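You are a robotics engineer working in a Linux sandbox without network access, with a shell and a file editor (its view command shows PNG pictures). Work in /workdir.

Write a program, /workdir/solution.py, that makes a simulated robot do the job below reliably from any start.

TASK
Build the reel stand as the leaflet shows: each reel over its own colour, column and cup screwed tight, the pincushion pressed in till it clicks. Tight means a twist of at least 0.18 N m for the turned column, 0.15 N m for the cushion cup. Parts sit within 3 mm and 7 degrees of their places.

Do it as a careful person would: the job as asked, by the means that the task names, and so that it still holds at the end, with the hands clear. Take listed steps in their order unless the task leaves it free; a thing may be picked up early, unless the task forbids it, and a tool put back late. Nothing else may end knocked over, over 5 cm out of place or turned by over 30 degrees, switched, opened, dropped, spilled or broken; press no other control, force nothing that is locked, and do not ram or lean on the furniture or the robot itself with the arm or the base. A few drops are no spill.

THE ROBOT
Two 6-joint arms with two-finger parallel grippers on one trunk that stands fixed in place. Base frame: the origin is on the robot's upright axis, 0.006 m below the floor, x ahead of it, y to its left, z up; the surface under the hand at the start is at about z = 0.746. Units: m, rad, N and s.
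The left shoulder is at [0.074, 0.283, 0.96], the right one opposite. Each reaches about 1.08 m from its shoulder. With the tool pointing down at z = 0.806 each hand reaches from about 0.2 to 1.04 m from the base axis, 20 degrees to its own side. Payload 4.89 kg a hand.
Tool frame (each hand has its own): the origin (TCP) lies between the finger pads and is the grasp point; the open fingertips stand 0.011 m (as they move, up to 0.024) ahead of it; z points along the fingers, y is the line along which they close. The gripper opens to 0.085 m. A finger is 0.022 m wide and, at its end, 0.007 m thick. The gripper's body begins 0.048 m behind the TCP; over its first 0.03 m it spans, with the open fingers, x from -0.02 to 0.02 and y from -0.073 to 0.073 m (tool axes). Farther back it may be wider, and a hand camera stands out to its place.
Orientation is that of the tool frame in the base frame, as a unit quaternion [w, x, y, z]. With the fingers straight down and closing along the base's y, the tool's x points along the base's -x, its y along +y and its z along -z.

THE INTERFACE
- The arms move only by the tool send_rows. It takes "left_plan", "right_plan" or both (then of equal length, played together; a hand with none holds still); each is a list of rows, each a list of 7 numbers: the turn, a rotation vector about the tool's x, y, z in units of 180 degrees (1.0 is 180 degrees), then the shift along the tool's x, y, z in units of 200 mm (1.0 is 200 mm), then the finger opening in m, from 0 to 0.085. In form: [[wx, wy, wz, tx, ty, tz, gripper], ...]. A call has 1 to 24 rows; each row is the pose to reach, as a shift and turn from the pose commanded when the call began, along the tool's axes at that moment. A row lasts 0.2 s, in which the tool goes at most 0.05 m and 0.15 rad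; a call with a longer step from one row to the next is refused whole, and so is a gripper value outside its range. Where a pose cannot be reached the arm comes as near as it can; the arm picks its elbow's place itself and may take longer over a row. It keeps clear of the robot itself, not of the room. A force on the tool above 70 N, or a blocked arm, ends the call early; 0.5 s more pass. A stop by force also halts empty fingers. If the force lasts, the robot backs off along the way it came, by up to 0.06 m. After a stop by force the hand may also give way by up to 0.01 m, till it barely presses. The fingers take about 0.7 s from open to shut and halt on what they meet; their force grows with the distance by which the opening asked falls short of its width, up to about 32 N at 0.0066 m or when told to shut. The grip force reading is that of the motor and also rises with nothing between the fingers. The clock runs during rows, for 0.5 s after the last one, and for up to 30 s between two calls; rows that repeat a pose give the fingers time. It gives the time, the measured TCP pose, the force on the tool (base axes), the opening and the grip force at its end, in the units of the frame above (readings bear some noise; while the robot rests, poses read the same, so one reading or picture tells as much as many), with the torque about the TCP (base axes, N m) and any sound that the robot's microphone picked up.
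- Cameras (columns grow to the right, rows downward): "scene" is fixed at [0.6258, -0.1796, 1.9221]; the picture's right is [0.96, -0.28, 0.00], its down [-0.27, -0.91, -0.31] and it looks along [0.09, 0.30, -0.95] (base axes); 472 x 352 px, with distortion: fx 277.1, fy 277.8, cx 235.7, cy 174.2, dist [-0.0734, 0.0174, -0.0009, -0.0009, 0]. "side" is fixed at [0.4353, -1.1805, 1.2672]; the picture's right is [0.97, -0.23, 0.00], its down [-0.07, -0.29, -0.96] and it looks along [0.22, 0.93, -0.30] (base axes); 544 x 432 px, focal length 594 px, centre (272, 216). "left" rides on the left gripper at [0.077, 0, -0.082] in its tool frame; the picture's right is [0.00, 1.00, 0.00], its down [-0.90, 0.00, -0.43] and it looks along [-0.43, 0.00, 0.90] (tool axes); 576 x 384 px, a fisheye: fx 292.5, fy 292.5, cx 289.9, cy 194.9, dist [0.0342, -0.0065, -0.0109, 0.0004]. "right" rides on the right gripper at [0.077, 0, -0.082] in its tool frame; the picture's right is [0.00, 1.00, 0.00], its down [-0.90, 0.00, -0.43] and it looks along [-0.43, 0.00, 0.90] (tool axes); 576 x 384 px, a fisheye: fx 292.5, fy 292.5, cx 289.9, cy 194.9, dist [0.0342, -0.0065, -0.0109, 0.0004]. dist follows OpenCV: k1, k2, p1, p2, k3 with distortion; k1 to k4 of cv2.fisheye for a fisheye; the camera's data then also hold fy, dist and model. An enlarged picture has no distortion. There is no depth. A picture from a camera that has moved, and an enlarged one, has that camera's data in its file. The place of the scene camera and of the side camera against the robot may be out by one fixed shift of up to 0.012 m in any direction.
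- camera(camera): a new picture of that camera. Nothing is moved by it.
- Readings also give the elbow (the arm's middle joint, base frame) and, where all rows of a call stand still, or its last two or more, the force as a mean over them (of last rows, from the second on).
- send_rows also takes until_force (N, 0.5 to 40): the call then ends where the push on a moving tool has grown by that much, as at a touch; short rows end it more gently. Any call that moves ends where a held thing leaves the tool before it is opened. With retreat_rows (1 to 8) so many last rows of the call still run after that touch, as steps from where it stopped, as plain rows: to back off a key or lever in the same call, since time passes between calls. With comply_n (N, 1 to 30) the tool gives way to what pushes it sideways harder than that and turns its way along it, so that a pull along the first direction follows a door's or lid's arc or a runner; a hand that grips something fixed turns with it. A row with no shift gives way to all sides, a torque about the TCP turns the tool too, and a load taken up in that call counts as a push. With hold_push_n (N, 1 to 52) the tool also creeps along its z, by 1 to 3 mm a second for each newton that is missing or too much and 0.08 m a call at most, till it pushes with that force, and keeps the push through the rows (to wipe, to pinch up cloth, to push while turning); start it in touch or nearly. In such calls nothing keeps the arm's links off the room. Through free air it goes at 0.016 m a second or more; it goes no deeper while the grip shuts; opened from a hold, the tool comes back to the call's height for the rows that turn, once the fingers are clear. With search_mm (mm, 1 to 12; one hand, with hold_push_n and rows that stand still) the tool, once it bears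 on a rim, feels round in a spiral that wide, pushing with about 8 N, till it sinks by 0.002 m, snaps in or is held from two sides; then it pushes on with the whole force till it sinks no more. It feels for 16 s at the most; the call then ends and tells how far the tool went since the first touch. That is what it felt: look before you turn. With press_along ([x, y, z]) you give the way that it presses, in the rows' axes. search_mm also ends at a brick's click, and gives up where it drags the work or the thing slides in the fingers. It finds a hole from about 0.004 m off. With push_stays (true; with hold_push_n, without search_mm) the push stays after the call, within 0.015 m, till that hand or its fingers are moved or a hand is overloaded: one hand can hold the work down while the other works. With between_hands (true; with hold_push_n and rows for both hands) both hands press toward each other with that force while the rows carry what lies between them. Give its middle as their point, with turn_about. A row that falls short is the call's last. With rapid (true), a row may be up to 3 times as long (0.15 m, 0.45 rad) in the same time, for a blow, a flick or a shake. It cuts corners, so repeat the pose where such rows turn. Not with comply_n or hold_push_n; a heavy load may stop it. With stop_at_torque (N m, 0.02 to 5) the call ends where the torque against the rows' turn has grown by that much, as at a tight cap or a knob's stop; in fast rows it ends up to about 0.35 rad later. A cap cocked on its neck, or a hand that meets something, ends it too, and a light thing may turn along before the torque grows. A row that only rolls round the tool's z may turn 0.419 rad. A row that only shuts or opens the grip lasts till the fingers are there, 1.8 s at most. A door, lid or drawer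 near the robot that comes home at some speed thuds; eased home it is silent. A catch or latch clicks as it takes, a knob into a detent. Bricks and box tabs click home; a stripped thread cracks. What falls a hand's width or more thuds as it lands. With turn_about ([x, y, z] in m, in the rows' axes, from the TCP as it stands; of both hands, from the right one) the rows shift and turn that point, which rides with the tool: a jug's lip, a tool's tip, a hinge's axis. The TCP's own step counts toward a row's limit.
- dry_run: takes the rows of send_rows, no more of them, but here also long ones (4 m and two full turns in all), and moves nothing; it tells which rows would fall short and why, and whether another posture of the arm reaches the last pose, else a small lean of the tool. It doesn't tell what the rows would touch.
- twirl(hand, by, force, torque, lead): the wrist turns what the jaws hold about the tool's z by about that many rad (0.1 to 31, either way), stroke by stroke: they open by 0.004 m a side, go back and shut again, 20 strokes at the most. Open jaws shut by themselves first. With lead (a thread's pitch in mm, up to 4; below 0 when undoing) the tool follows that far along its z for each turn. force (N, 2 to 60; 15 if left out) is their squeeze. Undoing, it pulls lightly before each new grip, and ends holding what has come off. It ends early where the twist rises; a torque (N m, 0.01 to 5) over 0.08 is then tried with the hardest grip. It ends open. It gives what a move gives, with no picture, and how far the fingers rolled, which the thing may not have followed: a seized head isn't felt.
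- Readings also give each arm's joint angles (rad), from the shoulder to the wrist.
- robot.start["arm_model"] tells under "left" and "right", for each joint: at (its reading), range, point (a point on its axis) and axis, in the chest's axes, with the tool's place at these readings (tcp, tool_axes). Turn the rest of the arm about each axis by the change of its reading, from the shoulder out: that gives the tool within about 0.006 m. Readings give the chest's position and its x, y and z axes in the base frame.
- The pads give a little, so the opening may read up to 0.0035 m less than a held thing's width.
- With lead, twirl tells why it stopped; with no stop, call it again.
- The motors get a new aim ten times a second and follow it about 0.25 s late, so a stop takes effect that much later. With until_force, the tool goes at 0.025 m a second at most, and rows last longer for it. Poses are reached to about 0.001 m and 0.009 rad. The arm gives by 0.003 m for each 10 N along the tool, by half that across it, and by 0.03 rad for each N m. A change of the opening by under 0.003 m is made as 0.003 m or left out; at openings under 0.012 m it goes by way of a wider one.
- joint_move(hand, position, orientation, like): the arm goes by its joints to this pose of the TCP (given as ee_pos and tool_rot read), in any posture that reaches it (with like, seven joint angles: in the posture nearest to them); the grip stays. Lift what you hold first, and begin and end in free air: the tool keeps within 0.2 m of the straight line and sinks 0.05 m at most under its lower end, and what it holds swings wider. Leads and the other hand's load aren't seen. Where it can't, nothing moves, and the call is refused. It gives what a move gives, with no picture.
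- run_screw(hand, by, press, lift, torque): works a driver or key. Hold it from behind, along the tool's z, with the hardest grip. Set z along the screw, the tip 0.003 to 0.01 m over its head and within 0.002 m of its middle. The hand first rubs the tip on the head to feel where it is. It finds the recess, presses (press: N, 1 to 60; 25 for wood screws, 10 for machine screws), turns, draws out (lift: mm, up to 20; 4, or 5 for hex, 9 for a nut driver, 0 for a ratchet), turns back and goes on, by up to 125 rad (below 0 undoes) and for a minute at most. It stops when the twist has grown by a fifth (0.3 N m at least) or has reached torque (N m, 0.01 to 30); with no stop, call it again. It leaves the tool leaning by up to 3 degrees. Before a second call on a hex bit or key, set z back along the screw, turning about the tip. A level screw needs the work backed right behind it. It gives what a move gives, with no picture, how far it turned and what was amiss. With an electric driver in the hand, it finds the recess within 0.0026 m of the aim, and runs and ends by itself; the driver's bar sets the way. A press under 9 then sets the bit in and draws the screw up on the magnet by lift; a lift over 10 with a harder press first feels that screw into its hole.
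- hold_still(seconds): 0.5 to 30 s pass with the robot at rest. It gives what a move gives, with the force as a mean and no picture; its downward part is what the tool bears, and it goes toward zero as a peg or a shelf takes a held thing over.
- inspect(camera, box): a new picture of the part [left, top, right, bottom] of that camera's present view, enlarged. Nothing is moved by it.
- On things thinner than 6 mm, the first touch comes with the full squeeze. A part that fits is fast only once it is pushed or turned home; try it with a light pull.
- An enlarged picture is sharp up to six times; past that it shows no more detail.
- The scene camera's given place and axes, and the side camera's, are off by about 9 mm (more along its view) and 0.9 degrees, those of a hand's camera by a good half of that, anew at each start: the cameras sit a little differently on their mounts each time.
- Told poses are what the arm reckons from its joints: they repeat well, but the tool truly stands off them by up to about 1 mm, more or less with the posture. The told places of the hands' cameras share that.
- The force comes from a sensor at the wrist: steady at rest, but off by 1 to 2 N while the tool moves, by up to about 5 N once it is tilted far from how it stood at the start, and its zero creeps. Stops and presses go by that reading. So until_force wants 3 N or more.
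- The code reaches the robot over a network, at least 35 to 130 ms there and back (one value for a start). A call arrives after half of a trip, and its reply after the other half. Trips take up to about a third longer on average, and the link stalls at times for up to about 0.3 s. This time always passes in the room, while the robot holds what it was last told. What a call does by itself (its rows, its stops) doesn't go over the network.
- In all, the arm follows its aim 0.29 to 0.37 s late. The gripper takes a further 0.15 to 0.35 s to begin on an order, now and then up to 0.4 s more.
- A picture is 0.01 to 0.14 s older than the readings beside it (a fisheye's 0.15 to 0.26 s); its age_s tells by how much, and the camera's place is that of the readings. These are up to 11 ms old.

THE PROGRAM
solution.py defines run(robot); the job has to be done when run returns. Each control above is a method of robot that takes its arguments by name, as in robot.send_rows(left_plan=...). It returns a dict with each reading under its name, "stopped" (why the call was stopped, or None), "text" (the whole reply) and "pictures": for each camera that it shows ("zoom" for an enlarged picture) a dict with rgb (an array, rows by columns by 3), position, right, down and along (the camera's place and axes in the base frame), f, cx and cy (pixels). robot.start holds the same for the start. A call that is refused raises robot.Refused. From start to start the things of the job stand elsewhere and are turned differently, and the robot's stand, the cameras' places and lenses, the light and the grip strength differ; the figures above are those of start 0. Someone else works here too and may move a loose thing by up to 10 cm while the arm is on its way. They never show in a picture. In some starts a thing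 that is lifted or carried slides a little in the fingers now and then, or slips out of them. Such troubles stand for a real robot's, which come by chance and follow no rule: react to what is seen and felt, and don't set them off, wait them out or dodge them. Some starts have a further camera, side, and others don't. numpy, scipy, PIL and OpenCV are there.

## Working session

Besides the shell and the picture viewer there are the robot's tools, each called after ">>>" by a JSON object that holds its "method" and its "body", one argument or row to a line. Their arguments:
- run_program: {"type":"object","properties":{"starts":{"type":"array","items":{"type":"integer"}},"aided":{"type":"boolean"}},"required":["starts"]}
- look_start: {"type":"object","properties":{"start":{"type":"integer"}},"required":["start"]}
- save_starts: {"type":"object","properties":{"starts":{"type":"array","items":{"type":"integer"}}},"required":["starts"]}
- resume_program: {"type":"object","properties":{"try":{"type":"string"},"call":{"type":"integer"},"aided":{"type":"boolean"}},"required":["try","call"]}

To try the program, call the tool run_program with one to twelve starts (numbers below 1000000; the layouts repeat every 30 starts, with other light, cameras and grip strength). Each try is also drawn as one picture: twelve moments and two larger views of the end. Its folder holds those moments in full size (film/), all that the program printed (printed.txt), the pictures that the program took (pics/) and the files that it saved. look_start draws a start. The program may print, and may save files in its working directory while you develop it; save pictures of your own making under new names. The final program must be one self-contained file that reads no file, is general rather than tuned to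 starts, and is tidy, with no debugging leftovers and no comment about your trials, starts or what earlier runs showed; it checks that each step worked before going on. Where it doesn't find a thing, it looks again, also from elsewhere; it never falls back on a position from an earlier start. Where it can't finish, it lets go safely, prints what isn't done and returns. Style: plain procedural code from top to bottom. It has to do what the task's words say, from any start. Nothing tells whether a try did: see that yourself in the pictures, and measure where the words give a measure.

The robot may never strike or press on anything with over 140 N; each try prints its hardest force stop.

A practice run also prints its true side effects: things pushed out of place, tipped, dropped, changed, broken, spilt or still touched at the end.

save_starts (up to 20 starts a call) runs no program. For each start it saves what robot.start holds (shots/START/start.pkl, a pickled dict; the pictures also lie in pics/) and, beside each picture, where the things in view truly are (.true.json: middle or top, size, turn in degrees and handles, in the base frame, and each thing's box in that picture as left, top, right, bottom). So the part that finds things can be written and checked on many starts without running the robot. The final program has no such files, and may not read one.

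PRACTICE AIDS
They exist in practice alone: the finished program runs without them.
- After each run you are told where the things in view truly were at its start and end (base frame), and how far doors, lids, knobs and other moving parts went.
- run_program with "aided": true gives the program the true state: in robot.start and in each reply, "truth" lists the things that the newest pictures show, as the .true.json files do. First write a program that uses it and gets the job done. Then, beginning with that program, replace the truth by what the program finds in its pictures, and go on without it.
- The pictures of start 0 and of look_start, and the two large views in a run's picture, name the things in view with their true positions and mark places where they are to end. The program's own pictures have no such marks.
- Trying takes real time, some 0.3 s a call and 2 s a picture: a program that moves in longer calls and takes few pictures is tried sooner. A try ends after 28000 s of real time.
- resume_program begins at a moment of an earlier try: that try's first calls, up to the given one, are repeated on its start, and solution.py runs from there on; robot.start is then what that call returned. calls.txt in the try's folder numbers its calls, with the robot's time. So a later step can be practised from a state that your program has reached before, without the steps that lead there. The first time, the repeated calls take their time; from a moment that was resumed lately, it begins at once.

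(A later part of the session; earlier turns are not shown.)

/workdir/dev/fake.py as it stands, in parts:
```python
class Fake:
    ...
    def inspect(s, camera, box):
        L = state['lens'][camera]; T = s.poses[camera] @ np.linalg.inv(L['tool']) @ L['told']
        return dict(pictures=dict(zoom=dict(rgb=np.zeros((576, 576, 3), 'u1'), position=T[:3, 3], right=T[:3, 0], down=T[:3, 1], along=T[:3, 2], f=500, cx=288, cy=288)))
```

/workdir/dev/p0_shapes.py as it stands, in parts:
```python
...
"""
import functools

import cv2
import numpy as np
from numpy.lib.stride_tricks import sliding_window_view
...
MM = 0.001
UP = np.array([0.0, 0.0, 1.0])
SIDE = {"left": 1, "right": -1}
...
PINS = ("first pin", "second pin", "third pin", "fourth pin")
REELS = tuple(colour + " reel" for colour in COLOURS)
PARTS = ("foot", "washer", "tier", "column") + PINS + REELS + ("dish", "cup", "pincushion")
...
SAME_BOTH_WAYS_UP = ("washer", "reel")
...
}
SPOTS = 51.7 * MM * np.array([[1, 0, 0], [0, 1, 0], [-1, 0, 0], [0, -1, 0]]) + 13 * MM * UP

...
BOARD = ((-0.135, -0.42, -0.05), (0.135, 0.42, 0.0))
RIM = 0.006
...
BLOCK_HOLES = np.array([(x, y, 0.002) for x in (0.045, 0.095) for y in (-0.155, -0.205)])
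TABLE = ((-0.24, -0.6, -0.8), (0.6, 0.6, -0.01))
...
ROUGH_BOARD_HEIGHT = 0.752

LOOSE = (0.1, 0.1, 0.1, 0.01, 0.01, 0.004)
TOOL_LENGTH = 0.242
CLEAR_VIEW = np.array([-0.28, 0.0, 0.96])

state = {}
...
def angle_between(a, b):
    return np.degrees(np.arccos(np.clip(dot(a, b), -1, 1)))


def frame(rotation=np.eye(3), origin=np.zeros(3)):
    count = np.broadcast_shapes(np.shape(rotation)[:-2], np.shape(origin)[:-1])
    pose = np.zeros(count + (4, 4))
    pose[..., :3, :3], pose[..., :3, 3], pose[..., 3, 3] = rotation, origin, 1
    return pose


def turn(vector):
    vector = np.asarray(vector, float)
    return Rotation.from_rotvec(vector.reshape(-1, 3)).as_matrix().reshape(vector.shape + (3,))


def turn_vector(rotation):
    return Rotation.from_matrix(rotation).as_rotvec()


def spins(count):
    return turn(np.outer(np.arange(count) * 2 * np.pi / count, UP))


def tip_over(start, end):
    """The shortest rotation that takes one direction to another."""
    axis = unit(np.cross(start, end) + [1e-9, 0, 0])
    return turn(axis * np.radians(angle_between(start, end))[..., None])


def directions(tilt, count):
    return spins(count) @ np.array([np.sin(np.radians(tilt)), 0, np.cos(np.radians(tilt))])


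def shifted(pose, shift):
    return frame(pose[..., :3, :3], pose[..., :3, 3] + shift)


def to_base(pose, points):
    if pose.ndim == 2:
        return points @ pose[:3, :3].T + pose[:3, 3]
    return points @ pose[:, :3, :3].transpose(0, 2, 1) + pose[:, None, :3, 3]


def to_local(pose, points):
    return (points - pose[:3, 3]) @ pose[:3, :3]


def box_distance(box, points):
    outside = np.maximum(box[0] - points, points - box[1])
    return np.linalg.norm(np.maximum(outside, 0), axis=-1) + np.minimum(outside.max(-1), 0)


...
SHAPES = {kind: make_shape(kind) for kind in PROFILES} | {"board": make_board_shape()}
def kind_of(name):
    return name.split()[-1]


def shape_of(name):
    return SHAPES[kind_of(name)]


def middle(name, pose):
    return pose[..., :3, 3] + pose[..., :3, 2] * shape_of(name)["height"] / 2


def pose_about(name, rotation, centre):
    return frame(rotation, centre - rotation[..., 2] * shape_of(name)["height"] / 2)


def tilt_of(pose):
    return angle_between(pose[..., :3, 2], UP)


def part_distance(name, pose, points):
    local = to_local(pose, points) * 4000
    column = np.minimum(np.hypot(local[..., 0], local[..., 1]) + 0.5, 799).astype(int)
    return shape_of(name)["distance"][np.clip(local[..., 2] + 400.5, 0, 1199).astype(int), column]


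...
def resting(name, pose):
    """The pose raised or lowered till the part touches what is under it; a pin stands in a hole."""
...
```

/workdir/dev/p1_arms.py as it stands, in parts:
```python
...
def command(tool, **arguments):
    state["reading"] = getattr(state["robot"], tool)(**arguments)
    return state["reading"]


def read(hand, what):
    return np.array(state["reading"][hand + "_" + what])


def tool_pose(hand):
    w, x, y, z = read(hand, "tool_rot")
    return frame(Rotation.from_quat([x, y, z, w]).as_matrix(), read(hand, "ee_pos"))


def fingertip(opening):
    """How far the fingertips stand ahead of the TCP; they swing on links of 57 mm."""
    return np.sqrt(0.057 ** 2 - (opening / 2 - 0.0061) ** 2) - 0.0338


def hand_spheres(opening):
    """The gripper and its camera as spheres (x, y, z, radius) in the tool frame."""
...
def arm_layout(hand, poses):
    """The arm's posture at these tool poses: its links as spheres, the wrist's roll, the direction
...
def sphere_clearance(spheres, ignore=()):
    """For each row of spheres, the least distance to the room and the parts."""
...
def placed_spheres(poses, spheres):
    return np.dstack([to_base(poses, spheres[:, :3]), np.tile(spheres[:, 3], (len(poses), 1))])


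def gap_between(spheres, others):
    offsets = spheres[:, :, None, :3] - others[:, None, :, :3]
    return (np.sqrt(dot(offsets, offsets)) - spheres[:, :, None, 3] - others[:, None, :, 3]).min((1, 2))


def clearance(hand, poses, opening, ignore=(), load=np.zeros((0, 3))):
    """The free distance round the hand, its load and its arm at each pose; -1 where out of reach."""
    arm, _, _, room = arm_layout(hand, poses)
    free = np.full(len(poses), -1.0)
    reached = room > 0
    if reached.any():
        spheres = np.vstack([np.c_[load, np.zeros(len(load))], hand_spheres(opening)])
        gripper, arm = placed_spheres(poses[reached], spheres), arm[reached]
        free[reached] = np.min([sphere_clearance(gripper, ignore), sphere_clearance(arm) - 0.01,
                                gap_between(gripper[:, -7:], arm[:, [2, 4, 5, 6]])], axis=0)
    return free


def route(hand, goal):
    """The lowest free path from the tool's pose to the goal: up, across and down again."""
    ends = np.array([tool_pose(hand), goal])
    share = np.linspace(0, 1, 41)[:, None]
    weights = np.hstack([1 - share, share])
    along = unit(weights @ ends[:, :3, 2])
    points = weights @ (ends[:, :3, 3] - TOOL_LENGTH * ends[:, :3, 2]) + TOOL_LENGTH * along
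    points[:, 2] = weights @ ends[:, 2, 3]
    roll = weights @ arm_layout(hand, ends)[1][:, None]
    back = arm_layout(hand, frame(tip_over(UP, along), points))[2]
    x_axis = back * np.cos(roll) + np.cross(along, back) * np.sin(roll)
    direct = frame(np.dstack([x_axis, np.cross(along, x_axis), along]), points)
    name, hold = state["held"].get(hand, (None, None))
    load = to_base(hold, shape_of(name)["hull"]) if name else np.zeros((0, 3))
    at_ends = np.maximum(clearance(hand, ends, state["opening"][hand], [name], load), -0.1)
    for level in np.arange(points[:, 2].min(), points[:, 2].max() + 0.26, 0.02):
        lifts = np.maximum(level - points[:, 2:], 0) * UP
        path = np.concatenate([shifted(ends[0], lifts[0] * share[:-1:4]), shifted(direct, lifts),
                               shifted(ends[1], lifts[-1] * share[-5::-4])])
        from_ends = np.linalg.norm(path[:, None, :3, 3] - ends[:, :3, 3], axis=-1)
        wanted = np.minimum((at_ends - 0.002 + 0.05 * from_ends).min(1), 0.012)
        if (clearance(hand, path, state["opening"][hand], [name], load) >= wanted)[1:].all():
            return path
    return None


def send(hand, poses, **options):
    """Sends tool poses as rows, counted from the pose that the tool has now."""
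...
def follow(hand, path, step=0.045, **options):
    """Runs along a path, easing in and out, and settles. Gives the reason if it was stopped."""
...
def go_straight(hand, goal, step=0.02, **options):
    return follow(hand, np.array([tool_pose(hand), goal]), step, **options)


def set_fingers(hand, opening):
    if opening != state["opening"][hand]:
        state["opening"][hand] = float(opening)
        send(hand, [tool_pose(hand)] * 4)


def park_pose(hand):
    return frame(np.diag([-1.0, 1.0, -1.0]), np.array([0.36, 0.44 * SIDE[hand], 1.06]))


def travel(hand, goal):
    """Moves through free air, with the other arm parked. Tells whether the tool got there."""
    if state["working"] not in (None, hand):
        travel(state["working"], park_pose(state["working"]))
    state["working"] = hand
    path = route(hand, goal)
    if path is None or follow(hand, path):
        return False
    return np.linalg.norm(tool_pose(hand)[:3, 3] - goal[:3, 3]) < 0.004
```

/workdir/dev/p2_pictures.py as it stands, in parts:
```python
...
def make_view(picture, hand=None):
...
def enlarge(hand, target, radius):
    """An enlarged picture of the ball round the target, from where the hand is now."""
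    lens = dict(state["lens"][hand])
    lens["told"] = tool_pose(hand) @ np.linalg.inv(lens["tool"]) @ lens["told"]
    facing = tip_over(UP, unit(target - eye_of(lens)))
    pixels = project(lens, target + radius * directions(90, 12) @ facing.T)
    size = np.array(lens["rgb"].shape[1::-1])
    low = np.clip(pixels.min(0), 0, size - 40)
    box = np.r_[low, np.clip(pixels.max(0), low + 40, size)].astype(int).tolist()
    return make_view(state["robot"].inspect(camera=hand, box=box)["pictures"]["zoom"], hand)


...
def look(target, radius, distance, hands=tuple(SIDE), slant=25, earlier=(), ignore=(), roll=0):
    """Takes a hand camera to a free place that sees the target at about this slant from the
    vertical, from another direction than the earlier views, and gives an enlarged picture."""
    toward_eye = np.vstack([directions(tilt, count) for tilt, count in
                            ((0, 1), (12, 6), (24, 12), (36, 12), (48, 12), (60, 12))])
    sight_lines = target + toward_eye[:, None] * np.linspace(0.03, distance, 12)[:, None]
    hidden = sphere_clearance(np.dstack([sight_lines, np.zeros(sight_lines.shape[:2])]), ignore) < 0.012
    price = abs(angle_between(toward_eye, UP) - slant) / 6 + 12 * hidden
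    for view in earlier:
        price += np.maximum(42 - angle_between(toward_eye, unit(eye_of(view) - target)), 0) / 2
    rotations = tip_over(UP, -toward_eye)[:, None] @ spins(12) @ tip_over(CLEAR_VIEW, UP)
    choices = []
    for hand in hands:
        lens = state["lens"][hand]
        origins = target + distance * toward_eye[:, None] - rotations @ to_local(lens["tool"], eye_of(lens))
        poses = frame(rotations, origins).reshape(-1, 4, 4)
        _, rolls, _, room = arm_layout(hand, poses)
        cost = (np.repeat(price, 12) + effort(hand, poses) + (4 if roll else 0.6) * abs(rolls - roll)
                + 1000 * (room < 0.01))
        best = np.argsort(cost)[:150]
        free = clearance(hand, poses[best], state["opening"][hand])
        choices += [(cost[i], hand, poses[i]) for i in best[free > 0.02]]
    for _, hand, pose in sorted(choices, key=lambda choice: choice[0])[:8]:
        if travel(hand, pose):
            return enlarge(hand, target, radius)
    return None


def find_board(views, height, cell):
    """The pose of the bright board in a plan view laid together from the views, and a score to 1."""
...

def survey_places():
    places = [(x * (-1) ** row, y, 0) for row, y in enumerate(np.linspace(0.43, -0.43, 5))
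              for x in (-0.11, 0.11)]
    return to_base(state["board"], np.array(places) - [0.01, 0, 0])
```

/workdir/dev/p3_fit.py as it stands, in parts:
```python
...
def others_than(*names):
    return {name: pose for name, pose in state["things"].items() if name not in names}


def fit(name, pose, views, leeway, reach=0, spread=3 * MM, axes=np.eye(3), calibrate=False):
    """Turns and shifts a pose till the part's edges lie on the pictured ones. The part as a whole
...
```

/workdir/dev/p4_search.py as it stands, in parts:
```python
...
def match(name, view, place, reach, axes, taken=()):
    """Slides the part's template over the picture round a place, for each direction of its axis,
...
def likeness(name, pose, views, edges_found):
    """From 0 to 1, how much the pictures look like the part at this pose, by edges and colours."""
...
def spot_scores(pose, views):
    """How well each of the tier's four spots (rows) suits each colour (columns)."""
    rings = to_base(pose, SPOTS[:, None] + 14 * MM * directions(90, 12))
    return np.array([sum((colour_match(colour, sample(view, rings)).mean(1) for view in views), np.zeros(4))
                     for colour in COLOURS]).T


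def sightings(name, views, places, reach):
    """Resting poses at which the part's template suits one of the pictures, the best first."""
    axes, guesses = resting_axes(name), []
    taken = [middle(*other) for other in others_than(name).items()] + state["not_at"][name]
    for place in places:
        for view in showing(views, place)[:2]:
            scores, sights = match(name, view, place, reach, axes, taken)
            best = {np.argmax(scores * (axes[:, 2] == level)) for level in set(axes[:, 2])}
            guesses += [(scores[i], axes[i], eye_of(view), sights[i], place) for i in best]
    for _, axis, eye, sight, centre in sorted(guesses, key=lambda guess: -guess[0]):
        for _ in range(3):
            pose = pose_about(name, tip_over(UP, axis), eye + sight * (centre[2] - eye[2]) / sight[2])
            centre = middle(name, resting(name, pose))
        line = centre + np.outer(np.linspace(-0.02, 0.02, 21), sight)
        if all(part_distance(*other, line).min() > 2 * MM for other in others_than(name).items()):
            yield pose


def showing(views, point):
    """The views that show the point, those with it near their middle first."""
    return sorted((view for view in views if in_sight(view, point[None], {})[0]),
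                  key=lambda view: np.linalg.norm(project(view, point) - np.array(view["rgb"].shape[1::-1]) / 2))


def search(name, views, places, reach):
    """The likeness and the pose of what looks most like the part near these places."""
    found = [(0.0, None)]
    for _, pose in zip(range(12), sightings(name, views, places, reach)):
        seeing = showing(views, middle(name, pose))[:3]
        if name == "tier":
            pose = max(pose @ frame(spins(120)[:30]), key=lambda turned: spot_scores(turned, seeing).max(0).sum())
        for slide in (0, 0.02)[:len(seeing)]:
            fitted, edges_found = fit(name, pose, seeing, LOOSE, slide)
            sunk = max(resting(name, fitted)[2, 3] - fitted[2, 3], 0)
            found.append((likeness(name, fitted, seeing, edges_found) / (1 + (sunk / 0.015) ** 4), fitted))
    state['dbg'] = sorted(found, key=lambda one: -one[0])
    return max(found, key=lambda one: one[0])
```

```bash
cd /workdir && python3 - <<'EOF'
s=open('dev/p0_shapes.py').read()
s=s.replace('''SPOTS = 51.7''','''# Where the pads hold a part, in mm: its width there, the height, the fingertips' depth past it.
GRIPS = {
    "foot": (7.6, 55, 15), "washer": (33.8, 5, 3), "tier": (30, 22, 5), "column": (26.8, 38, 7),
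    "pin": (5.8, 40, 9), "reel": (29, 20, 7), "dish": (55.8, 8, 5), "cup": (41.8, 30, 7),
    "pincushion": (45, 22, 6),
}
# The part on which a part sits, and in mm: how high, and by how much higher it begins to go in.
SEATS = {
    "washer": ("foot", 22, 49), "tier": ("foot", 31, 40), "column": ("tier", 28, 12),
    "pin": ("tier", 3, 10), "reel": ("pin", 12, 42), "dish": ("column", 66, 14),
    "cup": ("column", 71, 9), "pincushion": ("cup", 27, 10),
}
TIGHTENING_TORQUES = {"column": 0.25, "cup": 0.22}
SPOTS = 51.7''')
s=s.replace('''TOOL_LENGTH = 0.242
''','''FOUND = 0.33
DOWN = np.diag([-1.0, 1.0, -1.0])
TOOL_LENGTH = 0.242
FINGER_ROOM = 0.012
HEADROOM = 0.055
''')
open('dev/p0_shapes.py','w').write(s)

s=open('dev/p1_arms.py').read()
s=s.replace('''    state["reading"] = getattr(state["robot"], tool)(**arguments)
    return state["reading"]
''','''    try:
        state["reading"] = getattr(state["robot"], tool)(**arguments)
    except state["robot"].Refused:
        state["reading"] = dict(state["reading"], stopped="refused", text="", pictures={})
    state["sounds"] += re.findall("heard: (.*)", state["reading"]["text"])
    return state["reading"]
''')
a=s.index('def clearance('); b=s.index('def route(')
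s=s[:a]+'''def bulk(hand, poses):
    """The arm with its hand and any load, as a few large spheres."""
    rough_hand = np.array([[0, 0, -0.01, 0.08], [0.03, 0, -0.11, 0.08]])
    return np.hstack([arm_layout(hand, poses)[0], placed_spheres(poses, rough_hand)])


def clearance(hand, poses, spheres, ignore=()):
    """The free distance round the hand's spheres and the arm at each pose; -1 where out of reach."""
    arm, _, _, room = arm_layout(hand, poses)
    other, = set(SIDE) - {hand}
    free = np.full(len(poses), -1.0)
    reached = room > 0
    if reached.any():
        gripper, arm = placed_spheres(poses[reached], spheres), arm[reached]
        free[reached] = np.min([
            sphere_clearance(gripper, ignore), sphere_clearance(arm) - 0.01,
            gap_between(gripper[:, -7:], arm[:, [2, 4, 5, 6]]),
            gap_between(bulk(hand, poses[reached]), bulk(other, tool_pose(other)[None])) - 0.02], axis=0)
    return free


def headroom(poses, spheres):
    """By how much the hand's spheres stay above any part that may lie about unnoticed."""
    lowest = (to_base(poses, spheres[:, :3])[..., 2] - spheres[:, 3]).min(1)
    return lowest - HEADROOM - (state["board"][2, 3] if "board" in state else ROUGH_BOARD_HEIGHT)


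'''+s[b:]
a=s.index('    name, hold = state["held"].get'); b=s.index('        lifts = np.maximum')
s=s[:a]+'''    spheres = hand_spheres(state["opening"][hand])
    if hand in state["held"]:
        name, hold = state["held"][hand]
        spheres = np.vstack([np.pad(to_base(hold, shape_of(name)["hull"]), ((0, 0), (0, 1))), spheres])
    at_ends = np.maximum(clearance(hand, ends, spheres), -0.1)
    lowest_level = (points[:, 2] - headroom(direct, spheres)).max()
    for level in np.arange(max(lowest_level, points[:, 2].min()), points[:, 2].max() + 0.26, 0.02):
'''+s[b:]
s=s.replace('clearance(hand, path, state["opening"][hand], [name], load)','clearance(hand, path, spheres)')
s=s.replace("np.diag([-1.0, 1.0, -1.0])","DOWN")
s=s.replace('''        send(hand, [tool_pose(hand)] * 4)
''','''        send(hand, [tool_pose(hand)] * 6)
''')
s=s.replace('''    if path is None or follow(hand, path):
        return False
    return np.linalg.norm(tool_pose(hand)[:3, 3] - goal[:3, 3]) < 0.004
''','''    if path is not None:
        follow(hand, path)
    return arrived(hand, goal)
''')
s=s.replace('''def travel(''','''def arrived(hand, goal, tolerance=0.004):
    """Whether the tool is at the goal. A goal that it failed to reach is shunned from then on."""
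    left = np.linalg.inv(goal) @ tool_pose(hand)
    there = np.linalg.norm(left[:3, 3]) < tolerance and np.linalg.norm(turn_vector(left[:3, :3])) < 0.06
    if not there:
        state["failures"].append(goal)
    return there


def regret(poses):
    """An extra cost for tool poses like those at which something has failed."""
    cost = np.zeros(len(poses))
    for failed in state["failures"]:
        unlike = (poses - failed)[:, :3] / [0.5, 0.5, 0.5, 0.012]
        cost += 25 * np.exp(-(unlike ** 2).sum((1, 2)))
    return cost


def travel(''')
open('dev/p1_arms.py','w').write(s)

s=open('dev/p0_shapes.py').read()
s=s.replace("import functools\n","import functools\nimport itertools\nimport re\n")
open('dev/p0_shapes.py','w').write(s)

s=open('dev/p2_pictures.py').read()
s=s.replace('''    """An enlarged picture of the ball round the target, from where the hand is now."""''','''    """A list with an enlarged view of the ball round the target, from where the hand is now."""''')
s=s.replace('''    return make_view(state["robot"].inspect(camera=hand, box=box)["pictures"]["zoom"], hand)
''','''    picture = command("inspect", camera=hand, box=box)["pictures"].get("zoom")
    return [make_view(picture, hand)] if picture else []
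''')
s=s.replace("and gives an enlarged picture.","and gives a list with its view.")
s=s.replace('''                + 1000 * (room < 0.01))
        best = np.argsort(cost)[:150]
        free = clearance(hand, poses[best], state["opening"][hand])
        choices += [(cost[i], hand, poses[i]) for i in best[free > 0.02]]
    for _, hand, pose in sorted(choices, key=lambda choice: choice[0])[:8]:
        if travel(hand, pose):
            return enlarge(hand, target, radius)
    return None
''','''                + regret(poses) + 1000 * ((room < 0.01) | (headroom(poses, spheres) < 0)))
        best = np.argsort(cost)[:150]
        usable = (clearance(hand, poses[best], spheres) > 0.02) & (cost[best] < 1000)
        choices += [(cost[i], hand, poses[i]) for i in best[usable]]
    for _, hand, pose in sorted(choices, key=lambda choice: choice[0])[:12]:
        before = state["reading"]
        if travel(hand, pose):
            return enlarge(hand, target, radius)
        if state["reading"] is not before and state["reading"]["stopped"]:
            break
    return []


def look_twice(target, radius, distance, hands, ignore):
    """Two views of the target from different sides, or none."""
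    views = []
    for slant in (38, 22, 30, 30):
        views += look(target, radius, distance, hands, slant, views, ignore)
        if len(views) == 2:
            return views
    return []
''')
s=s.replace('''        lens = state["lens"][hand]
        origins''','''        lens, spheres = state["lens"][hand], hand_spheres(state["opening"][hand])
        origins''')
a=s.index('def survey_places')
s=s[:a]+'''def grid(xs, ys, height=0.0):
    return np.array([(x, y, height) for x in xs for y in ys])


def survey(slant=24):
    """Wide views of the whole board and the table round it, and the places to search in them."""
    targets = [(0.11 * side * (-1) ** row - 0.01, y, 0)
               for row, y in enumerate(np.linspace(0.43, -0.43, 5)) for side in (-1, 1)]
    views = []
    for target in to_base(state["board"], np.array(targets)):
        views += look(target, 0.17, 0.42, slant=slant)
    return views, to_base(state["board"], grid(np.linspace(-0.2, 0.2, 6), np.linspace(-0.55, 0.55, 15), 0.015))
'''
open('dev/p2_pictures.py','w').write(s)

s=open('dev/p4_search.py').read()
s=s.replace('def sightings(name, views, places, reach):','def sightings(name, views, places, reach, not_at):').replace('state["not_at"][name]','list(not_at)')
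a=s.index('def search(')
s=s[:a]+'''def refit(name, pose, views, leeway=LOOSE, reach=0):
    """The likeness and the pose that a fit to the views gives, starting from this pose."""
    seeing = showing(views, middle(name, pose))[:3]
    if not seeing:
        return 0.0, pose
    pose, edges_found = fit(name, pose, seeing, leeway, reach)
    return likeness(name, pose, seeing, edges_found), pose


def best_of(results):
    return max(results, key=lambda result: result[0])


def search(name, views, places, reach, not_at=()):
    """The likeness and the pose of what looks most like the loose part near these places."""
    found = [(0.0, None)]
    for count, pose in enumerate(sightings(name, views, places, reach, not_at)):
        if count >= (12 if best_of(found)[0] > 0.42 else 40):
            break
        if name == "tier":
            seeing = showing(views, middle(name, pose))[:3]
            pose = max(pose @ frame(spins(120)[:30]), key=lambda turned: spot_scores(turned, seeing).max(0).sum())
        for slide in (0, 0.02):
            score, fitted = refit(name, pose, views, reach=slide)
            sunk = max(resting(name, fitted)[2, 3] - fitted[2, 3], 0)
            found.append((score / (1 + (sunk / 0.015) ** 4), fitted))
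    return best_of(found)
'''
open('dev/p4_search.py','w').write(s)
EOF
cat > dev/p5_handling.py <<'EOF'


# ---------------------------------------------------------------- planning how to move a part

@functools.cache
def grips(kind):
    """Tool poses in the part's frame with a pad on either side of it, the plain one from above
    first, and their costs. Slanted grips turn a lying part upright; shallow ones fit tight places."""
    width, height, bite = np.array(GRIPS[kind]) * MM
    poses, costs = [], []
    for pitch in sorted(range(-140, 141, 10), key=abs):
        rotation = turn([0, np.radians(pitch), 0]) @ DOWN
        for aside, depth, cost in ((0, bite, 0), (0, 3 * MM, 4), (5 * MM, 3 * MM, 8), (-5 * MM, 3 * MM, 8),
                                   (8 * MM, 2 * MM, 20), (-8 * MM, 2 * MM, 20)):
            poses.append(frame(rotation, height * UP + rotation @ [aside, 0, depth - fingertip(width)]))
            costs.append(cost + abs(pitch) / 10)
    spheres = placed_spheres(np.array(poses), hand_spheres(width + 4 * MM))
    fitting = (part_distance(kind, np.eye(4), spheres[..., :3]) - spheres[..., 3]).min(1) > MM
    return np.array(poses)[fitting], np.array(costs)[fitting]


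def grip_costs(hand, name, pose, grip_poses, rise):
    """For each grip on the part at this pose: the cost, infinite where the hand can't come, rise
    and go, and the tool's pose at the best turn about the part's axis."""
    axis, width = pose[:3, 2], GRIPS[kind_of(name)][0] * MM
    turned = tip_over(UP, axis) @ turn(np.arctan2(axis[1], axis[0]) * UP) @ spins(24)
    tools = (frame(turned, pose[:3, 3]) @ grip_poses[:, None]).reshape(-1, 4, 4)
    lean = angle_between(tools[:, :3, 2], -UP)
    _, roll, _, room = arm_layout(hand, tools)
    cost = (lean / 25) ** 2 + abs(roll) + 200 * np.maximum(0.03 - room, 0) + regret(tools)
    cost[(lean > 66) | (room < 0.004)] = np.inf
    for wider, back, up in ((0, 0, 0), (1, 0, 0), (1, 0.008, 0), (1, 0.025, 0), (1, 0.05, 0),
                            (0, 0, rise / 2 + 0.008), (0, 0, rise + 0.02)):
        left = np.isfinite(cost)
        if left.any():
            free = clearance(hand, shifted(tools[left], up * UP - back * tools[left, :3, 2]),
                             hand_spheres(width + wider * FINGER_ROOM), [name])
            cost[left] += np.where(free > 0.7 * MM, 16 / (1 + np.clip(free / MM, 0, 15)) - 1, np.inf)
    best = cost.reshape(-1, 24).argmin(1) + 24 * np.arange(len(grip_poses))
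    return cost[best], tools[best]


def plan_move(name, hands, goals):
    """The cheapest way to take the part to one of the goals, each a (cost, pose, entry height)."""
    starts = [state["things"][name]]
    if kind_of(name) in SAME_BOTH_WAYS_UP:
        starts.append(pose_about(name, starts[0][:3, :3] @ DOWN, middle(name, starts[0])))
    grip_poses, own_costs = grips(kind_of(name))
    picks = [(hand, start, *grip_costs(hand, name, start, grip_poses, 0.02)) for hand in hands for start in starts]
    plan, least = None, np.inf
    for goal, (hand, start, costs, tools) in itertools.product(goals, picks):
        costs = costs + own_costs + goal[0] + 4 * (hand != state["working"])
        hopeful = np.flatnonzero(costs < least - 1)
        if len(hopeful):
            totals = costs[hopeful] + grip_costs(hand, name, goal[1], grip_poses[hopeful], goal[2])[0]
            if totals.min() < least:
                least = totals.min()
                plan = {"hand": hand, "start": start, "tool": tools[hopeful[totals.argmin()]], "goal": goal}
    return plan


def reach_shortfalls(spots, height):
    """For each hand and spot, how far the upright hand falls short of easy reach at this height."""
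    poses = frame(DOWN, spots + height * UP)
    return np.array([np.maximum(0.03 - arm_layout(hand, poses)[3], 0) for hand in SIDE])


def elbow_room(name, spots):
    """The level distance from each spot to the pin block and the other parts."""
    discs = [(to_base(state["board"], BLOCK_HOLES.mean(0)), 0.05)]
    discs += [(middle(*other), shape_of(other[0])["size"]) for other in others_than(name).items()]
    return np.min([np.linalg.norm((spots - centre)[:, :2], axis=1) - radius for centre, radius in discs], axis=0)


def spare_places(name, cost=0):
    """Goals at which the part can be set down to be taken anew, upright if possible."""
    board, goals = state["board"], []
    spots = to_base(board, grid(np.linspace(-0.09, 0.09, 7), np.linspace(-0.36, 0.36, 25)))
    free = elbow_room(name, spots) - shape_of(name)["size"]
    from_stand = np.linalg.norm(spots - state["things"].get("foot", board)[:3, 3], axis=1)
    costs = (300 * np.maximum(0.06 - free, 0) + 1000 * (free < 0.012) + 100 * reach_shortfalls(spots, 0.08).sum(0)
             + 5 * from_stand + 300 * np.maximum(0.17 - from_stand, 0))
    for i, (tilt, count) in itertools.product(np.argsort(costs)[[0, 1, 3, 7, 15]], ((0, 1), (70, 8), (90, 8))):
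        for axis in directions(tilt, count) if tilt or kind_of(name) != "pin" else ():
            pose = resting(name, pose_about(name, tip_over(UP, axis), spots[i]))
            goals.append((cost + costs[i] - costs.min() + tilt / 2, pose, 0))
    for hole in to_base(board, BLOCK_HOLES) if kind_of(name) == "pin" else ():
        if all(part_distance(*other, hole + 0.02 * UP) > 0.01 for other in others_than(name).items()):
            goals.append((cost + 20, frame(origin=hole), SEATS["pin"][2] * MM))
    return sorted(goals, key=lambda goal: goal[0])


def stand_sites():
    """Goals for the foot: wholly on the board, within reach and with room round it. There are
    none if it stands well enough as it is."""
    board, foot = state["board"], state["things"]["foot"]
    spots = np.vstack([foot[:3, 3], to_base(board, grid(np.linspace(-0.075, 0.075, 11), np.linspace(-0.3, 0.3, 41)))])
    shortfalls = reach_shortfalls(spots, 0.26)
    costs = (1000 * shortfalls.min(0) + 60 * shortfalls.max(0) + 10 * np.linalg.norm(spots - spots[0], axis=1)
             + 400 * np.maximum(0.12 - elbow_room("foot", spots), 0))
    on_board = box_distance(BOARD, to_local(board, spots[0] + 0.04 * directions(90, 12))).max() < 3 * MM
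    if on_board and tilt_of(foot) < 2 and costs[0] < costs.min() + 8:
        return []
    return [(costs[i], frame(origin=spots[i]), 0) for i in 1 + np.argsort(costs[1:])[:20:4]]


# ---------------------------------------------------------------- moving a part

def holding(hand, name):
    width = GRIPS[kind_of(name)][0] * MM
    return 0.45 * width < read(hand, "opening") < width + 8 * MM


def measure_hold(hand):
    """Sees how the part lies between the fingers, as it may slide and swivel there. Tells whether
    it is still held."""
    command("hold_still", seconds=0.5)
    name, hold = state["held"][hand]
    tool = tool_pose(hand)
    pose = tool @ hold
    centre = middle(name, pose)
    views = enlarge(hand, centre, shape_of(name)["size"] + 0.014) if holding(hand, name) else []
    if not views:
        return False
    swivels = turn(np.outer(np.radians(np.arange(-60, 61, 6)), tool[:3, 1])) @ pose[:3, :3]
    swivel = swivels[match(name, views[0], centre, 0.014, swivels[:, :, 2])[0].argmax()]
    fits = [fit(name, start, views, (0.01, 0.1, 0.01, 0.002, 0.001, 0.003), reach, axes=tool[:3, :3])
            for start, reach in ((pose, 0), (pose, 0.014), (pose_about(name, swivel, centre), 0.014))]
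    score, pose = best_of((found[0] - 0.02 * i, fitted) for i, (fitted, found) in enumerate(fits))
    if score > 0.25:
        state["held"][hand] = (name, np.linalg.inv(tool) @ pose)
    return True


def withdraw(hand, shift):
    goal = shifted(tool_pose(hand), shift)
    if go_straight(hand, goal, 0.015):
        go_straight(hand, goal, 0.005, until_force=15)


def let_go(hand, name):
    """Opens the fingers just clear of the part and draws them back."""
    if hand in state["held"]:
        state["things"][name] = tool_pose(hand) @ state["held"].pop(hand)[1]
    set_fingers(hand, GRIPS[kind_of(name)][0] * MM + FINGER_ROOM)
    withdraw(hand, -0.05 * tool_pose(hand)[:3, 2])


def reach_round(hand, name, tool):
    """Brings the open fingers round the part, if a last look shows that it is still there."""
    pose, way_back = state["things"][name], -0.05 * tool[:3, 2]
    set_fingers(hand, GRIPS[kind_of(name)][0] * MM + FINGER_ROOM)
    if travel(hand, shifted(tool, way_back)):
        views = enlarge(hand, middle(name, pose), shape_of(name)["size"] + 0.015)
        seen, found = fit(name, pose, views, SNUG) if views else (pose, [0])
        if found[0] < 0.22 or np.linalg.norm(middle(name, seen) - middle(name, pose)) > 4 * MM:
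            return False
        go_straight(hand, tool, 0.005, until_force=7)
        if not state["reading"]["stopped"] and arrived(hand, tool, 2 * MM):
            return True
        withdraw(hand, tool[:3, 3] + way_back - tool_pose(hand)[:3, 3])
    state["failures"].append(tool)
    return False


def pick_up(name, plan):
    hand = plan["hand"]
    if not reach_round(hand, name, plan["tool"]):
        return False
    set_fingers(hand, 0)
    if not holding(hand, name):
        state["failures"].append(plan["tool"])
        let_go(hand, name)
        return False
    del state["things"][name]
    state["held"][hand] = (name, np.linalg.inv(tool_pose(hand)) @ plan["start"])
    go_straight(hand, shifted(tool_pose(hand), 0.02 * UP), 0.008)
    return True


def lower(hand, goal, entry):
    """Carries the held part over the goal and lowers it till it rests. Tells whether it went down
    as far as it should; if not, it is raised again."""
    if not measure_hold(hand):
        return False
    name, hold = state["held"][hand]
    costs, tools = grip_costs(hand, name, goal, np.linalg.inv(hold)[None], entry)
    if np.isinf(costs[0]) or not travel(hand, shifted(tools[0], (entry + 0.015) * UP)) or not measure_hold(hand):
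        return False
    hold = state["held"][hand][1]
    now = tool_pose(hand) @ hold
    seat = frame(tip_over(now[:3, 2], goal[:3, 2]) @ now[:3, :3], goal[:3, 3]) @ np.linalg.inv(hold)
    go_straight(hand, shifted(seat, (entry + 0.006) * UP))
    go_straight(hand, shifted(seat, -0.008 * UP), 0.003, until_force=7)
    if entry and holding(hand, name) and 4.5 * MM < (tool_pose(hand) - seat)[2, 3] < entry + 4 * MM:
        send(hand, [tool_pose(hand)] * 3, hold_push_n=9, search_mm=5, press_along=(-tool_pose(hand)[2, :3]).tolist())
    height = (tool_pose(hand) - seat)[2, 3]
    if -6 * MM < height < max(0.6 * entry, 5 * MM):
        return holding(hand, name)
    withdraw(hand, (entry + 0.015 - height) * UP)
    return False


def move_part(name, plan):
    """Carries out a plan; where the part won't go to its goal, it is set down elsewhere.
    Tells whether it got to the goal."""
    hand = plan["hand"]
    if not pick_up(name, plan):
        return False
    placed = any(lower(hand, *plan["goal"][1:]) for _ in range(2))
    if not placed and holding(hand, name):
        grip = np.linalg.inv(state["held"][hand][1])[None]
        goals = (goal for goal in spare_places(name) if np.isfinite(grip_costs(hand, name, goal[1], grip, goal[2])[0]))
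        goals = [*itertools.islice(goals, 3), (0, plan["start"], 0)]
        if not any(lower(hand, *goal[1:]) for goal in goals) and holding(hand, name):
            go_straight(hand, shifted(tool_pose(hand), -0.3 * UP), 0.005, until_force=7)
    let_go(hand, name)
    return placed
EOF
cat > dev/p6_job.py <<'EOF'


# ---------------------------------------------------------------- finding out what lies where

def calibrate(hand):
    """Finds how the hand's camera sits on its mount, from five views of the foot."""
    centre, views = middle("foot", state["things"]["foot"]), []
    for slant, roll in ((40, -1.5), (15, -0.7), (45, 0.01), (40, 1.5), (30, 0.7)):
        views += look(centre, 0.09, 0.22, [hand], slant, views, ["foot"], roll)
    if len(views) < 4:
        return False
    score, pose = best_of(search("foot", [view], [centre], 0.03) for view in views[:2])
    if score < FOUND:
        return False
    for reach in (0.03, 0.012):
        pose, found = fit("foot", pose, views, (0.1, 0.1, 0.1, 0.02, 0.02, 0.02), reach, calibrate=True)
    if found.min() < 0.3:
        state["camera_error"][hand] = np.eye(4)
        return False
    state["things"]["foot"] = pose
    return True


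def fit_board(views):
    """The board's exact pose. The foot's lowest point lies on the board or on the table."""
    lowest, results = to_base(state["things"]["foot"], SHAPES["foot"]["hull"])[:, 2].min(), []
    level = (1e-6, 1e-6, 0.05, 0.03, 0.03, 1e-5)
    for top in (lowest, lowest - TABLE[1][2]):
        board = shifted(state["board"], (top - state["board"][2, 3]) * UP)
        board = fit("board", board, views, level, spread=0.02)[0]
        for axis in (0, 1):
            fits = [fit("board", shifted(board, k * RIM * board[:3, axis]), views, level, spread=2 * MM)
                    for k in range(-3, 4)]
            score, board = best_of((found.mean(), fitted) for fitted, found in fits)
        results.append((score, board))
    return best_of(results)[1]


def take_stock(views, places):
    """Seeks every loose part that these wide views don't show where it was."""
    things = state["things"]
    for name in ("foot", "tier", "column", "dish", "cup", "pincushion", "washer") + REELS + PINS:
        if name in state["built"] or name in things and not showing(views, middle(name, things[name])):
            continue
        if name not in things or refit(name, things[name], views, SNUG)[0] < 0.25:
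            score, pose = search(name, views, places, 0.045)
            if score > FOUND:
                things[name] = pose


def get_bearings():
    """Finds the board, calibrates the hands' cameras and finds the parts."""
    for hand in SIDE:
        travel(hand, park_pose(hand))
        state["working"] = None
    scene = make_view(command("camera", camera="scene")["pictures"]["scene"])
    state["board"] = find_board([scene], ROUGH_BOARD_HEIGHT, 0.005)[1]
    waiting = ["right", "left"]
    for slant in (24, 12, 36, 24):
        views, places = survey(slant)
        score, foot = best_of([(0, None)] + [search("foot", [view], places, 0.045) for view in views[2:-2]])
        if score > FOUND:
            state["things"]["foot"] = foot
            waiting = list(itertools.dropwhile(calibrate, waiting))
        if not waiting:
            state["board"] = fit_board(views)
            state["things"].update(zip(PINS, frame(origin=to_base(state["board"], BLOCK_HOLES))))
            take_stock(views, places)
            return True
    return False


def examine(name, hands):
    """Looks closely where a loose part should lie, and tells whether it is there."""
    pose = state["things"][name]
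    centre = middle(name, pose)
    views = look_twice(centre, shape_of(name)["size"] + 0.03, 0.22, hands, [name])
    score, pose = best_of([refit(name, pose, views), search(name, views, [centre], 0.025)])
    if score > FOUND:
        state["things"][name] = pose
    return score > FOUND


def look_around(centre):
    """Two wide views of the surroundings of a point, and the places to search in them."""
    centre = np.r_[centre[:2], state["board"][2, 3] + 0.015]
    steps = np.linspace(-0.12, 0.12, 4)
    return look_twice(centre, 0.17, 0.36, SIDE, PARTS), centre + grid(steps, steps)


def seek(name):
    """Finds a part that isn't where it should be: round about there, then all over the table."""
    things = state["things"]
    for slant in (None, 24, 38, 10) if name in things else (24, 38, 10):
        views, places = survey(slant) if slant else look_around(middle(name, things[name]))
        if "tier" in state["built"]:
            places = np.vstack([places, to_base(things["tier"], SPOTS + 0.012 * UP)])
        take_stock(views, places)
        not_at = []
        while len(not_at) < 3:
            score, pose = search(name, views, places, 0.045, not_at)
            if score < 0.2:
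                break
            things[name] = pose
            if examine(name, SIDE):
                return True
            not_at.append(middle(name, things.pop(name)))
    return False


def turn_tier_to_colours(pose, views):
    """The tier's pose turned about its axis so that each spot lies on its own colour."""
    turned = pose @ frame(spins(120))
    scores = np.array([spot_scores(one, views) for one in turned])
    orders = [state["spot_colours"]] if "spot_colours" in state else itertools.permutations(range(4))
    order = max(orders, key=lambda colours: scores[:, range(4), colours].sum(1).max())
    return turned[scores[:, range(4), order].sum(1).argmax()], order


def follow_stand(views, reach):
    """Finds the stand by its tier or its foot, and moves all built parts along with that."""
    things = state["things"]
    anchor = "tier" if "tier" in state["built"] else "foot"
    results = []
    for slide in (0, reach):
        pose, order = refit(anchor, things[anchor], views, LEVEL, slide)[1], None
        if anchor == "tier":
            pose, order = turn_tier_to_colours(pose, views)
        results.append((*refit(anchor, pose, views, LEVEL), order))
    score, pose, order = best_of(results)
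    if score < 0.25:
        return False
    if order:
        state["spot_colours"] = order
    motion = pose @ np.linalg.inv(things[anchor])
    things.update({name: motion @ things[name] for name in state["built"]})
    return True


def check_stand(hand):
    """Measures the built parts anew with this hand's camera. Gives those that were seen."""
    things, newest = state["things"], state["built"][-1]
    for _ in range(3):
        views = look_twice(middle(newest, things[newest]), 0.1, 0.22, [hand], [newest, "foot", "tier"])
        if follow_stand(views, 0.03):
            fits = {name: refit(name, things[name], views, SNUG) for name in state["built"]}
            seen = {name: pose for name, (score, pose) in fits.items() if score > 0.28}
            things.update(seen)
            state["stand_seen_by"] = hand
            return seen
        follow_stand(look_twice(things["foot"][:3, 3], 0.2, 0.42, SIDE, PARTS), 0.13)
    return {}


# ---------------------------------------------------------------- building

def seat_of(name):
    """The goal of a part on the stand."""
    base, height, entry = SEATS[kind_of(name)]
    if name in REELS:
        base = PINS[state["spot_colours"].index(REELS.index(name))]
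    aside = SPOTS[PINS.index(name)] * [1, 1, 0] if name in PINS else 0
    seat, mouth = to_base(state["things"][base], aside + np.outer([height, height + entry], MM * UP))
    return 0, frame(origin=np.r_[mouth[:2], seat[2]]), entry * MM


def sits(name, proud=2.5 * MM):
    pose = state["things"][name]
    x, y, z = pose[:3, 3] - seat_of(name)[1][:3, 3]
    return np.hypot(x, y) < 3 * MM and abs(z) < proud and tilt_of(pose) < 6


def goals_of(name, attempt):
    return stand_sites() if name == "foot" else [seat_of(name)] + spare_places(name, 20 * (attempt + 1))


def set_aside(name):
    plan = plan_move(name, SIDE, spare_places(name))
    plan = plan and examine(name, [plan["hand"]]) and plan_move(name, [plan["hand"]], spare_places(name))
    return bool(plan) and move_part(name, plan)


def make_room(name):
    """Sets aside one of the loose parts that are nearest to this one or to the stand."""
    things = state["things"]
    gaps = {other: min(np.linalg.norm((middle(other, pose) - middle(near, things[near]))[:2]) - shape_of(near)["size"]
                       for near in (name, "foot")) - shape_of(other)["size"]
            for other, pose in others_than(name, *state["built"], *PINS).items()}
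    return any(set_aside(other) for other in sorted(gaps, key=gaps.get) if gaps[other] < 0.04)


def add_part(name):
    """Brings a part to its place, by way of the board where it needs a new grip or the other hand."""
    things = state["things"]
    state["failures"].clear()
    for attempt in range(12):
        if name not in things and not seek(name):
            return False
        if not goals_of(name, attempt):
            state["built"].append(name)
            return True
        plan = plan_move(name, SIDE, goals_of(name, attempt))
        hands = [plan["hand"]] if plan else list(SIDE)
        if plan and state["built"] and state["stand_seen_by"] != plan["hand"] and not check_stand(plan["hand"]):
            return False
        if not examine(name, hands):
            if not seek(name):
                return False
            continue
        plan = plan_move(name, hands, goals_of(name, attempt))
        if not plan:
            if len(hands) > 1:
                make_room(name)
        elif not move_part(name, plan):
            state["stand_seen_by"] = None
            take_stock(*look_around(middle(name, things[name])))
        elif name != "foot" and np.array_equal(plan["goal"][1], seat_of(name)[1]):
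            state["built"].append(name)
            if name in check_stand(plan["hand"]) and sits(name, 5 * MM):
                return True
            state["built"].pop()
    return False


def from_above(name):
    """The hand and the tool pose that grip a built part straight from above."""
    grip, choices = grips(kind_of(name))[0][:1], []
    for hand in SIDE:
        costs, tools = grip_costs(hand, name, seat_of(name)[1], grip, 0.03)
        choices.append((-costs[0] - 8 * (hand != state["stand_seen_by"]), hand, tools[0]))
    return best_of(choices)[1:]


def screw_tight(name):
    """Runs a part down its thread with a light twist, then tightens it."""
    for _ in range(5):
        hand, tool = from_above(name)
        tight = False
        if hand == state["stand_seen_by"] and reach_round(hand, name, shifted(tool, 2 * MM * UP)):
            tight = all("twist" in (command("twirl", hand=hand, by=by, lead=1.1, torque=torque)["stopped"] or "")
                        for by, torque in ((31, 0.07), (0.5, TIGHTENING_TORQUES[name])))
            state["opening"][hand] = float(read(hand, "opening"))
            let_go(hand, name)
        if name in check_stand(hand) and tight and sits(name, 1.8 * MM):
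            return True
    return False


def clicked():
    return any("snap" in sound or "click" in sound for sound in state["sounds"])


def press_home(name):
    """Presses on the part with both fingertips, harder and harder till it clicks."""
    for _ in range(3):
        if clicked():
            break
        hand, tool = from_above(name)
        tool[2, 3] = state["things"][name][2, 3] + shape_of(name)["height"] + fingertip(0.02)
        set_fingers(hand, 0.02)
        if travel(hand, shifted(tool, 0.015 * UP)):
            if go_straight(hand, shifted(tool, -0.01 * UP), 0.003, until_force=5):
                for force in (15, 25, 35, 45, 52):
                    if not clicked():
                        send(hand, [tool_pose(hand)] * 12, hold_push_n=force)
            withdraw(hand, 0.04 * UP)
        check_stand(hand)
    return clicked() and sits(name)


def build(name):
    state["sounds"].clear()
    if not add_part(name):
        return False
    if name in TIGHTENING_TORQUES:
        return screw_tight(name)
    return name != "pincushion" or press_home(name)


def run(robot):
    state.clear()
    state.update(robot=robot, reading=robot.start, things={}, built=[], held={}, failures=[], sounds=[],
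                 working=None, stand_seen_by=None, opening=dict.fromkeys(SIDE, 0.085),
                 camera_error=dict.fromkeys(SIDE, np.eye(4)))
    state["lens"] = {hand: make_view(robot.start["pictures"][hand], hand) for hand in SIDE}
    done = list(itertools.takewhile(build, PARTS)) if get_bearings() else []
    if state["working"]:
        travel(state["working"], park_pose(state["working"]))
    missing = [name for name in PARTS if name not in done or name != "foot" and not sits(name)]
    print("Not done: " + ", ".join(missing) if missing else "The reel stand is built.")
EOF
python3 - <<'EOF'
s=open('/workdir/dev/p0_shapes.py').read()
s=s.replace('''LOOSE = (0.1, 0.1, 0.1, 0.01, 0.01, 0.004)
''','''# Expected errors of a pose before a fit: about x, y and z in rad, then along them in m.
LOOSE = (0.1, 0.1, 0.1, 0.01, 0.01, 0.004)
LEVEL = (0.003, 0.003, 0.1, 0.03, 0.03, 0.002)
SNUG = (0.02, 0.02, 0.02, 0.001, 0.001, 0.001)
''')
open('/workdir/dev/p0_shapes.py','w').write(s)
EOF
grep -n "truth" dev/x_proxy.py | head -3; python3 - <<'EOF'
import pickle
D=pickle.load(open('/workdir/runs/015_start149/data.pkl','rb'))
for t in D['truth'][:3]: print(t)
print(set(t['name'] for t in D['truth']))
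EOF
```

```text
15:        for k in set(t['name'] for t in r.get('truth') or []):
16:            TRUTH[k.split()[-1]] = [t for t in r['truth'] if t['name'] == k]
23:                extra = ' | '.join(l for l in r['text'].split('\n') if l.strip() and not l.startswith(('left_', 'right_', 'chest', 'clock', 'truth', 'left joints', 'right joints', 'stops so far'))).replace('; the commanded pose now lies on the row\'s line, as far along as the tool got', '').replace('the force on the tool changed by as much as was asked', 'touch')
{'name': 'iron foot', 'centre': [0.493, 0.116, 0.783], 'size': [0.112, 0.112, 0.071], 'yaw': 67.0, 'tilt': 10, 'foot_top_z': [0.737, 0.829]}
{'name': 'brass washer', 'centre': [0.731, 0.246, 0.753], 'size': [0.034, 0.034, 0.009], 'yaw': 103.0, 'tilt': 0, 'foot_top_z': [0.749, 0.758]}
{'name': 'reel tier', 'centre': [0.796, 0.405, 0.763], 'size': [0.151, 0.151, 0.028], 'yaw': 76.0, 'tilt': 0, 'foot_top_z': [0.749, 0.777]}
{'reel pin', 'brass washer', 'reel tier', 'yellow long-sleeved top', 'button dish', 'turned column', 'right trainer', 'cushion cup', 'velvet pincushion', 'folded blue top', 'green shorts', 'cotton reel', 'iron foot', 'grey work board'}
```

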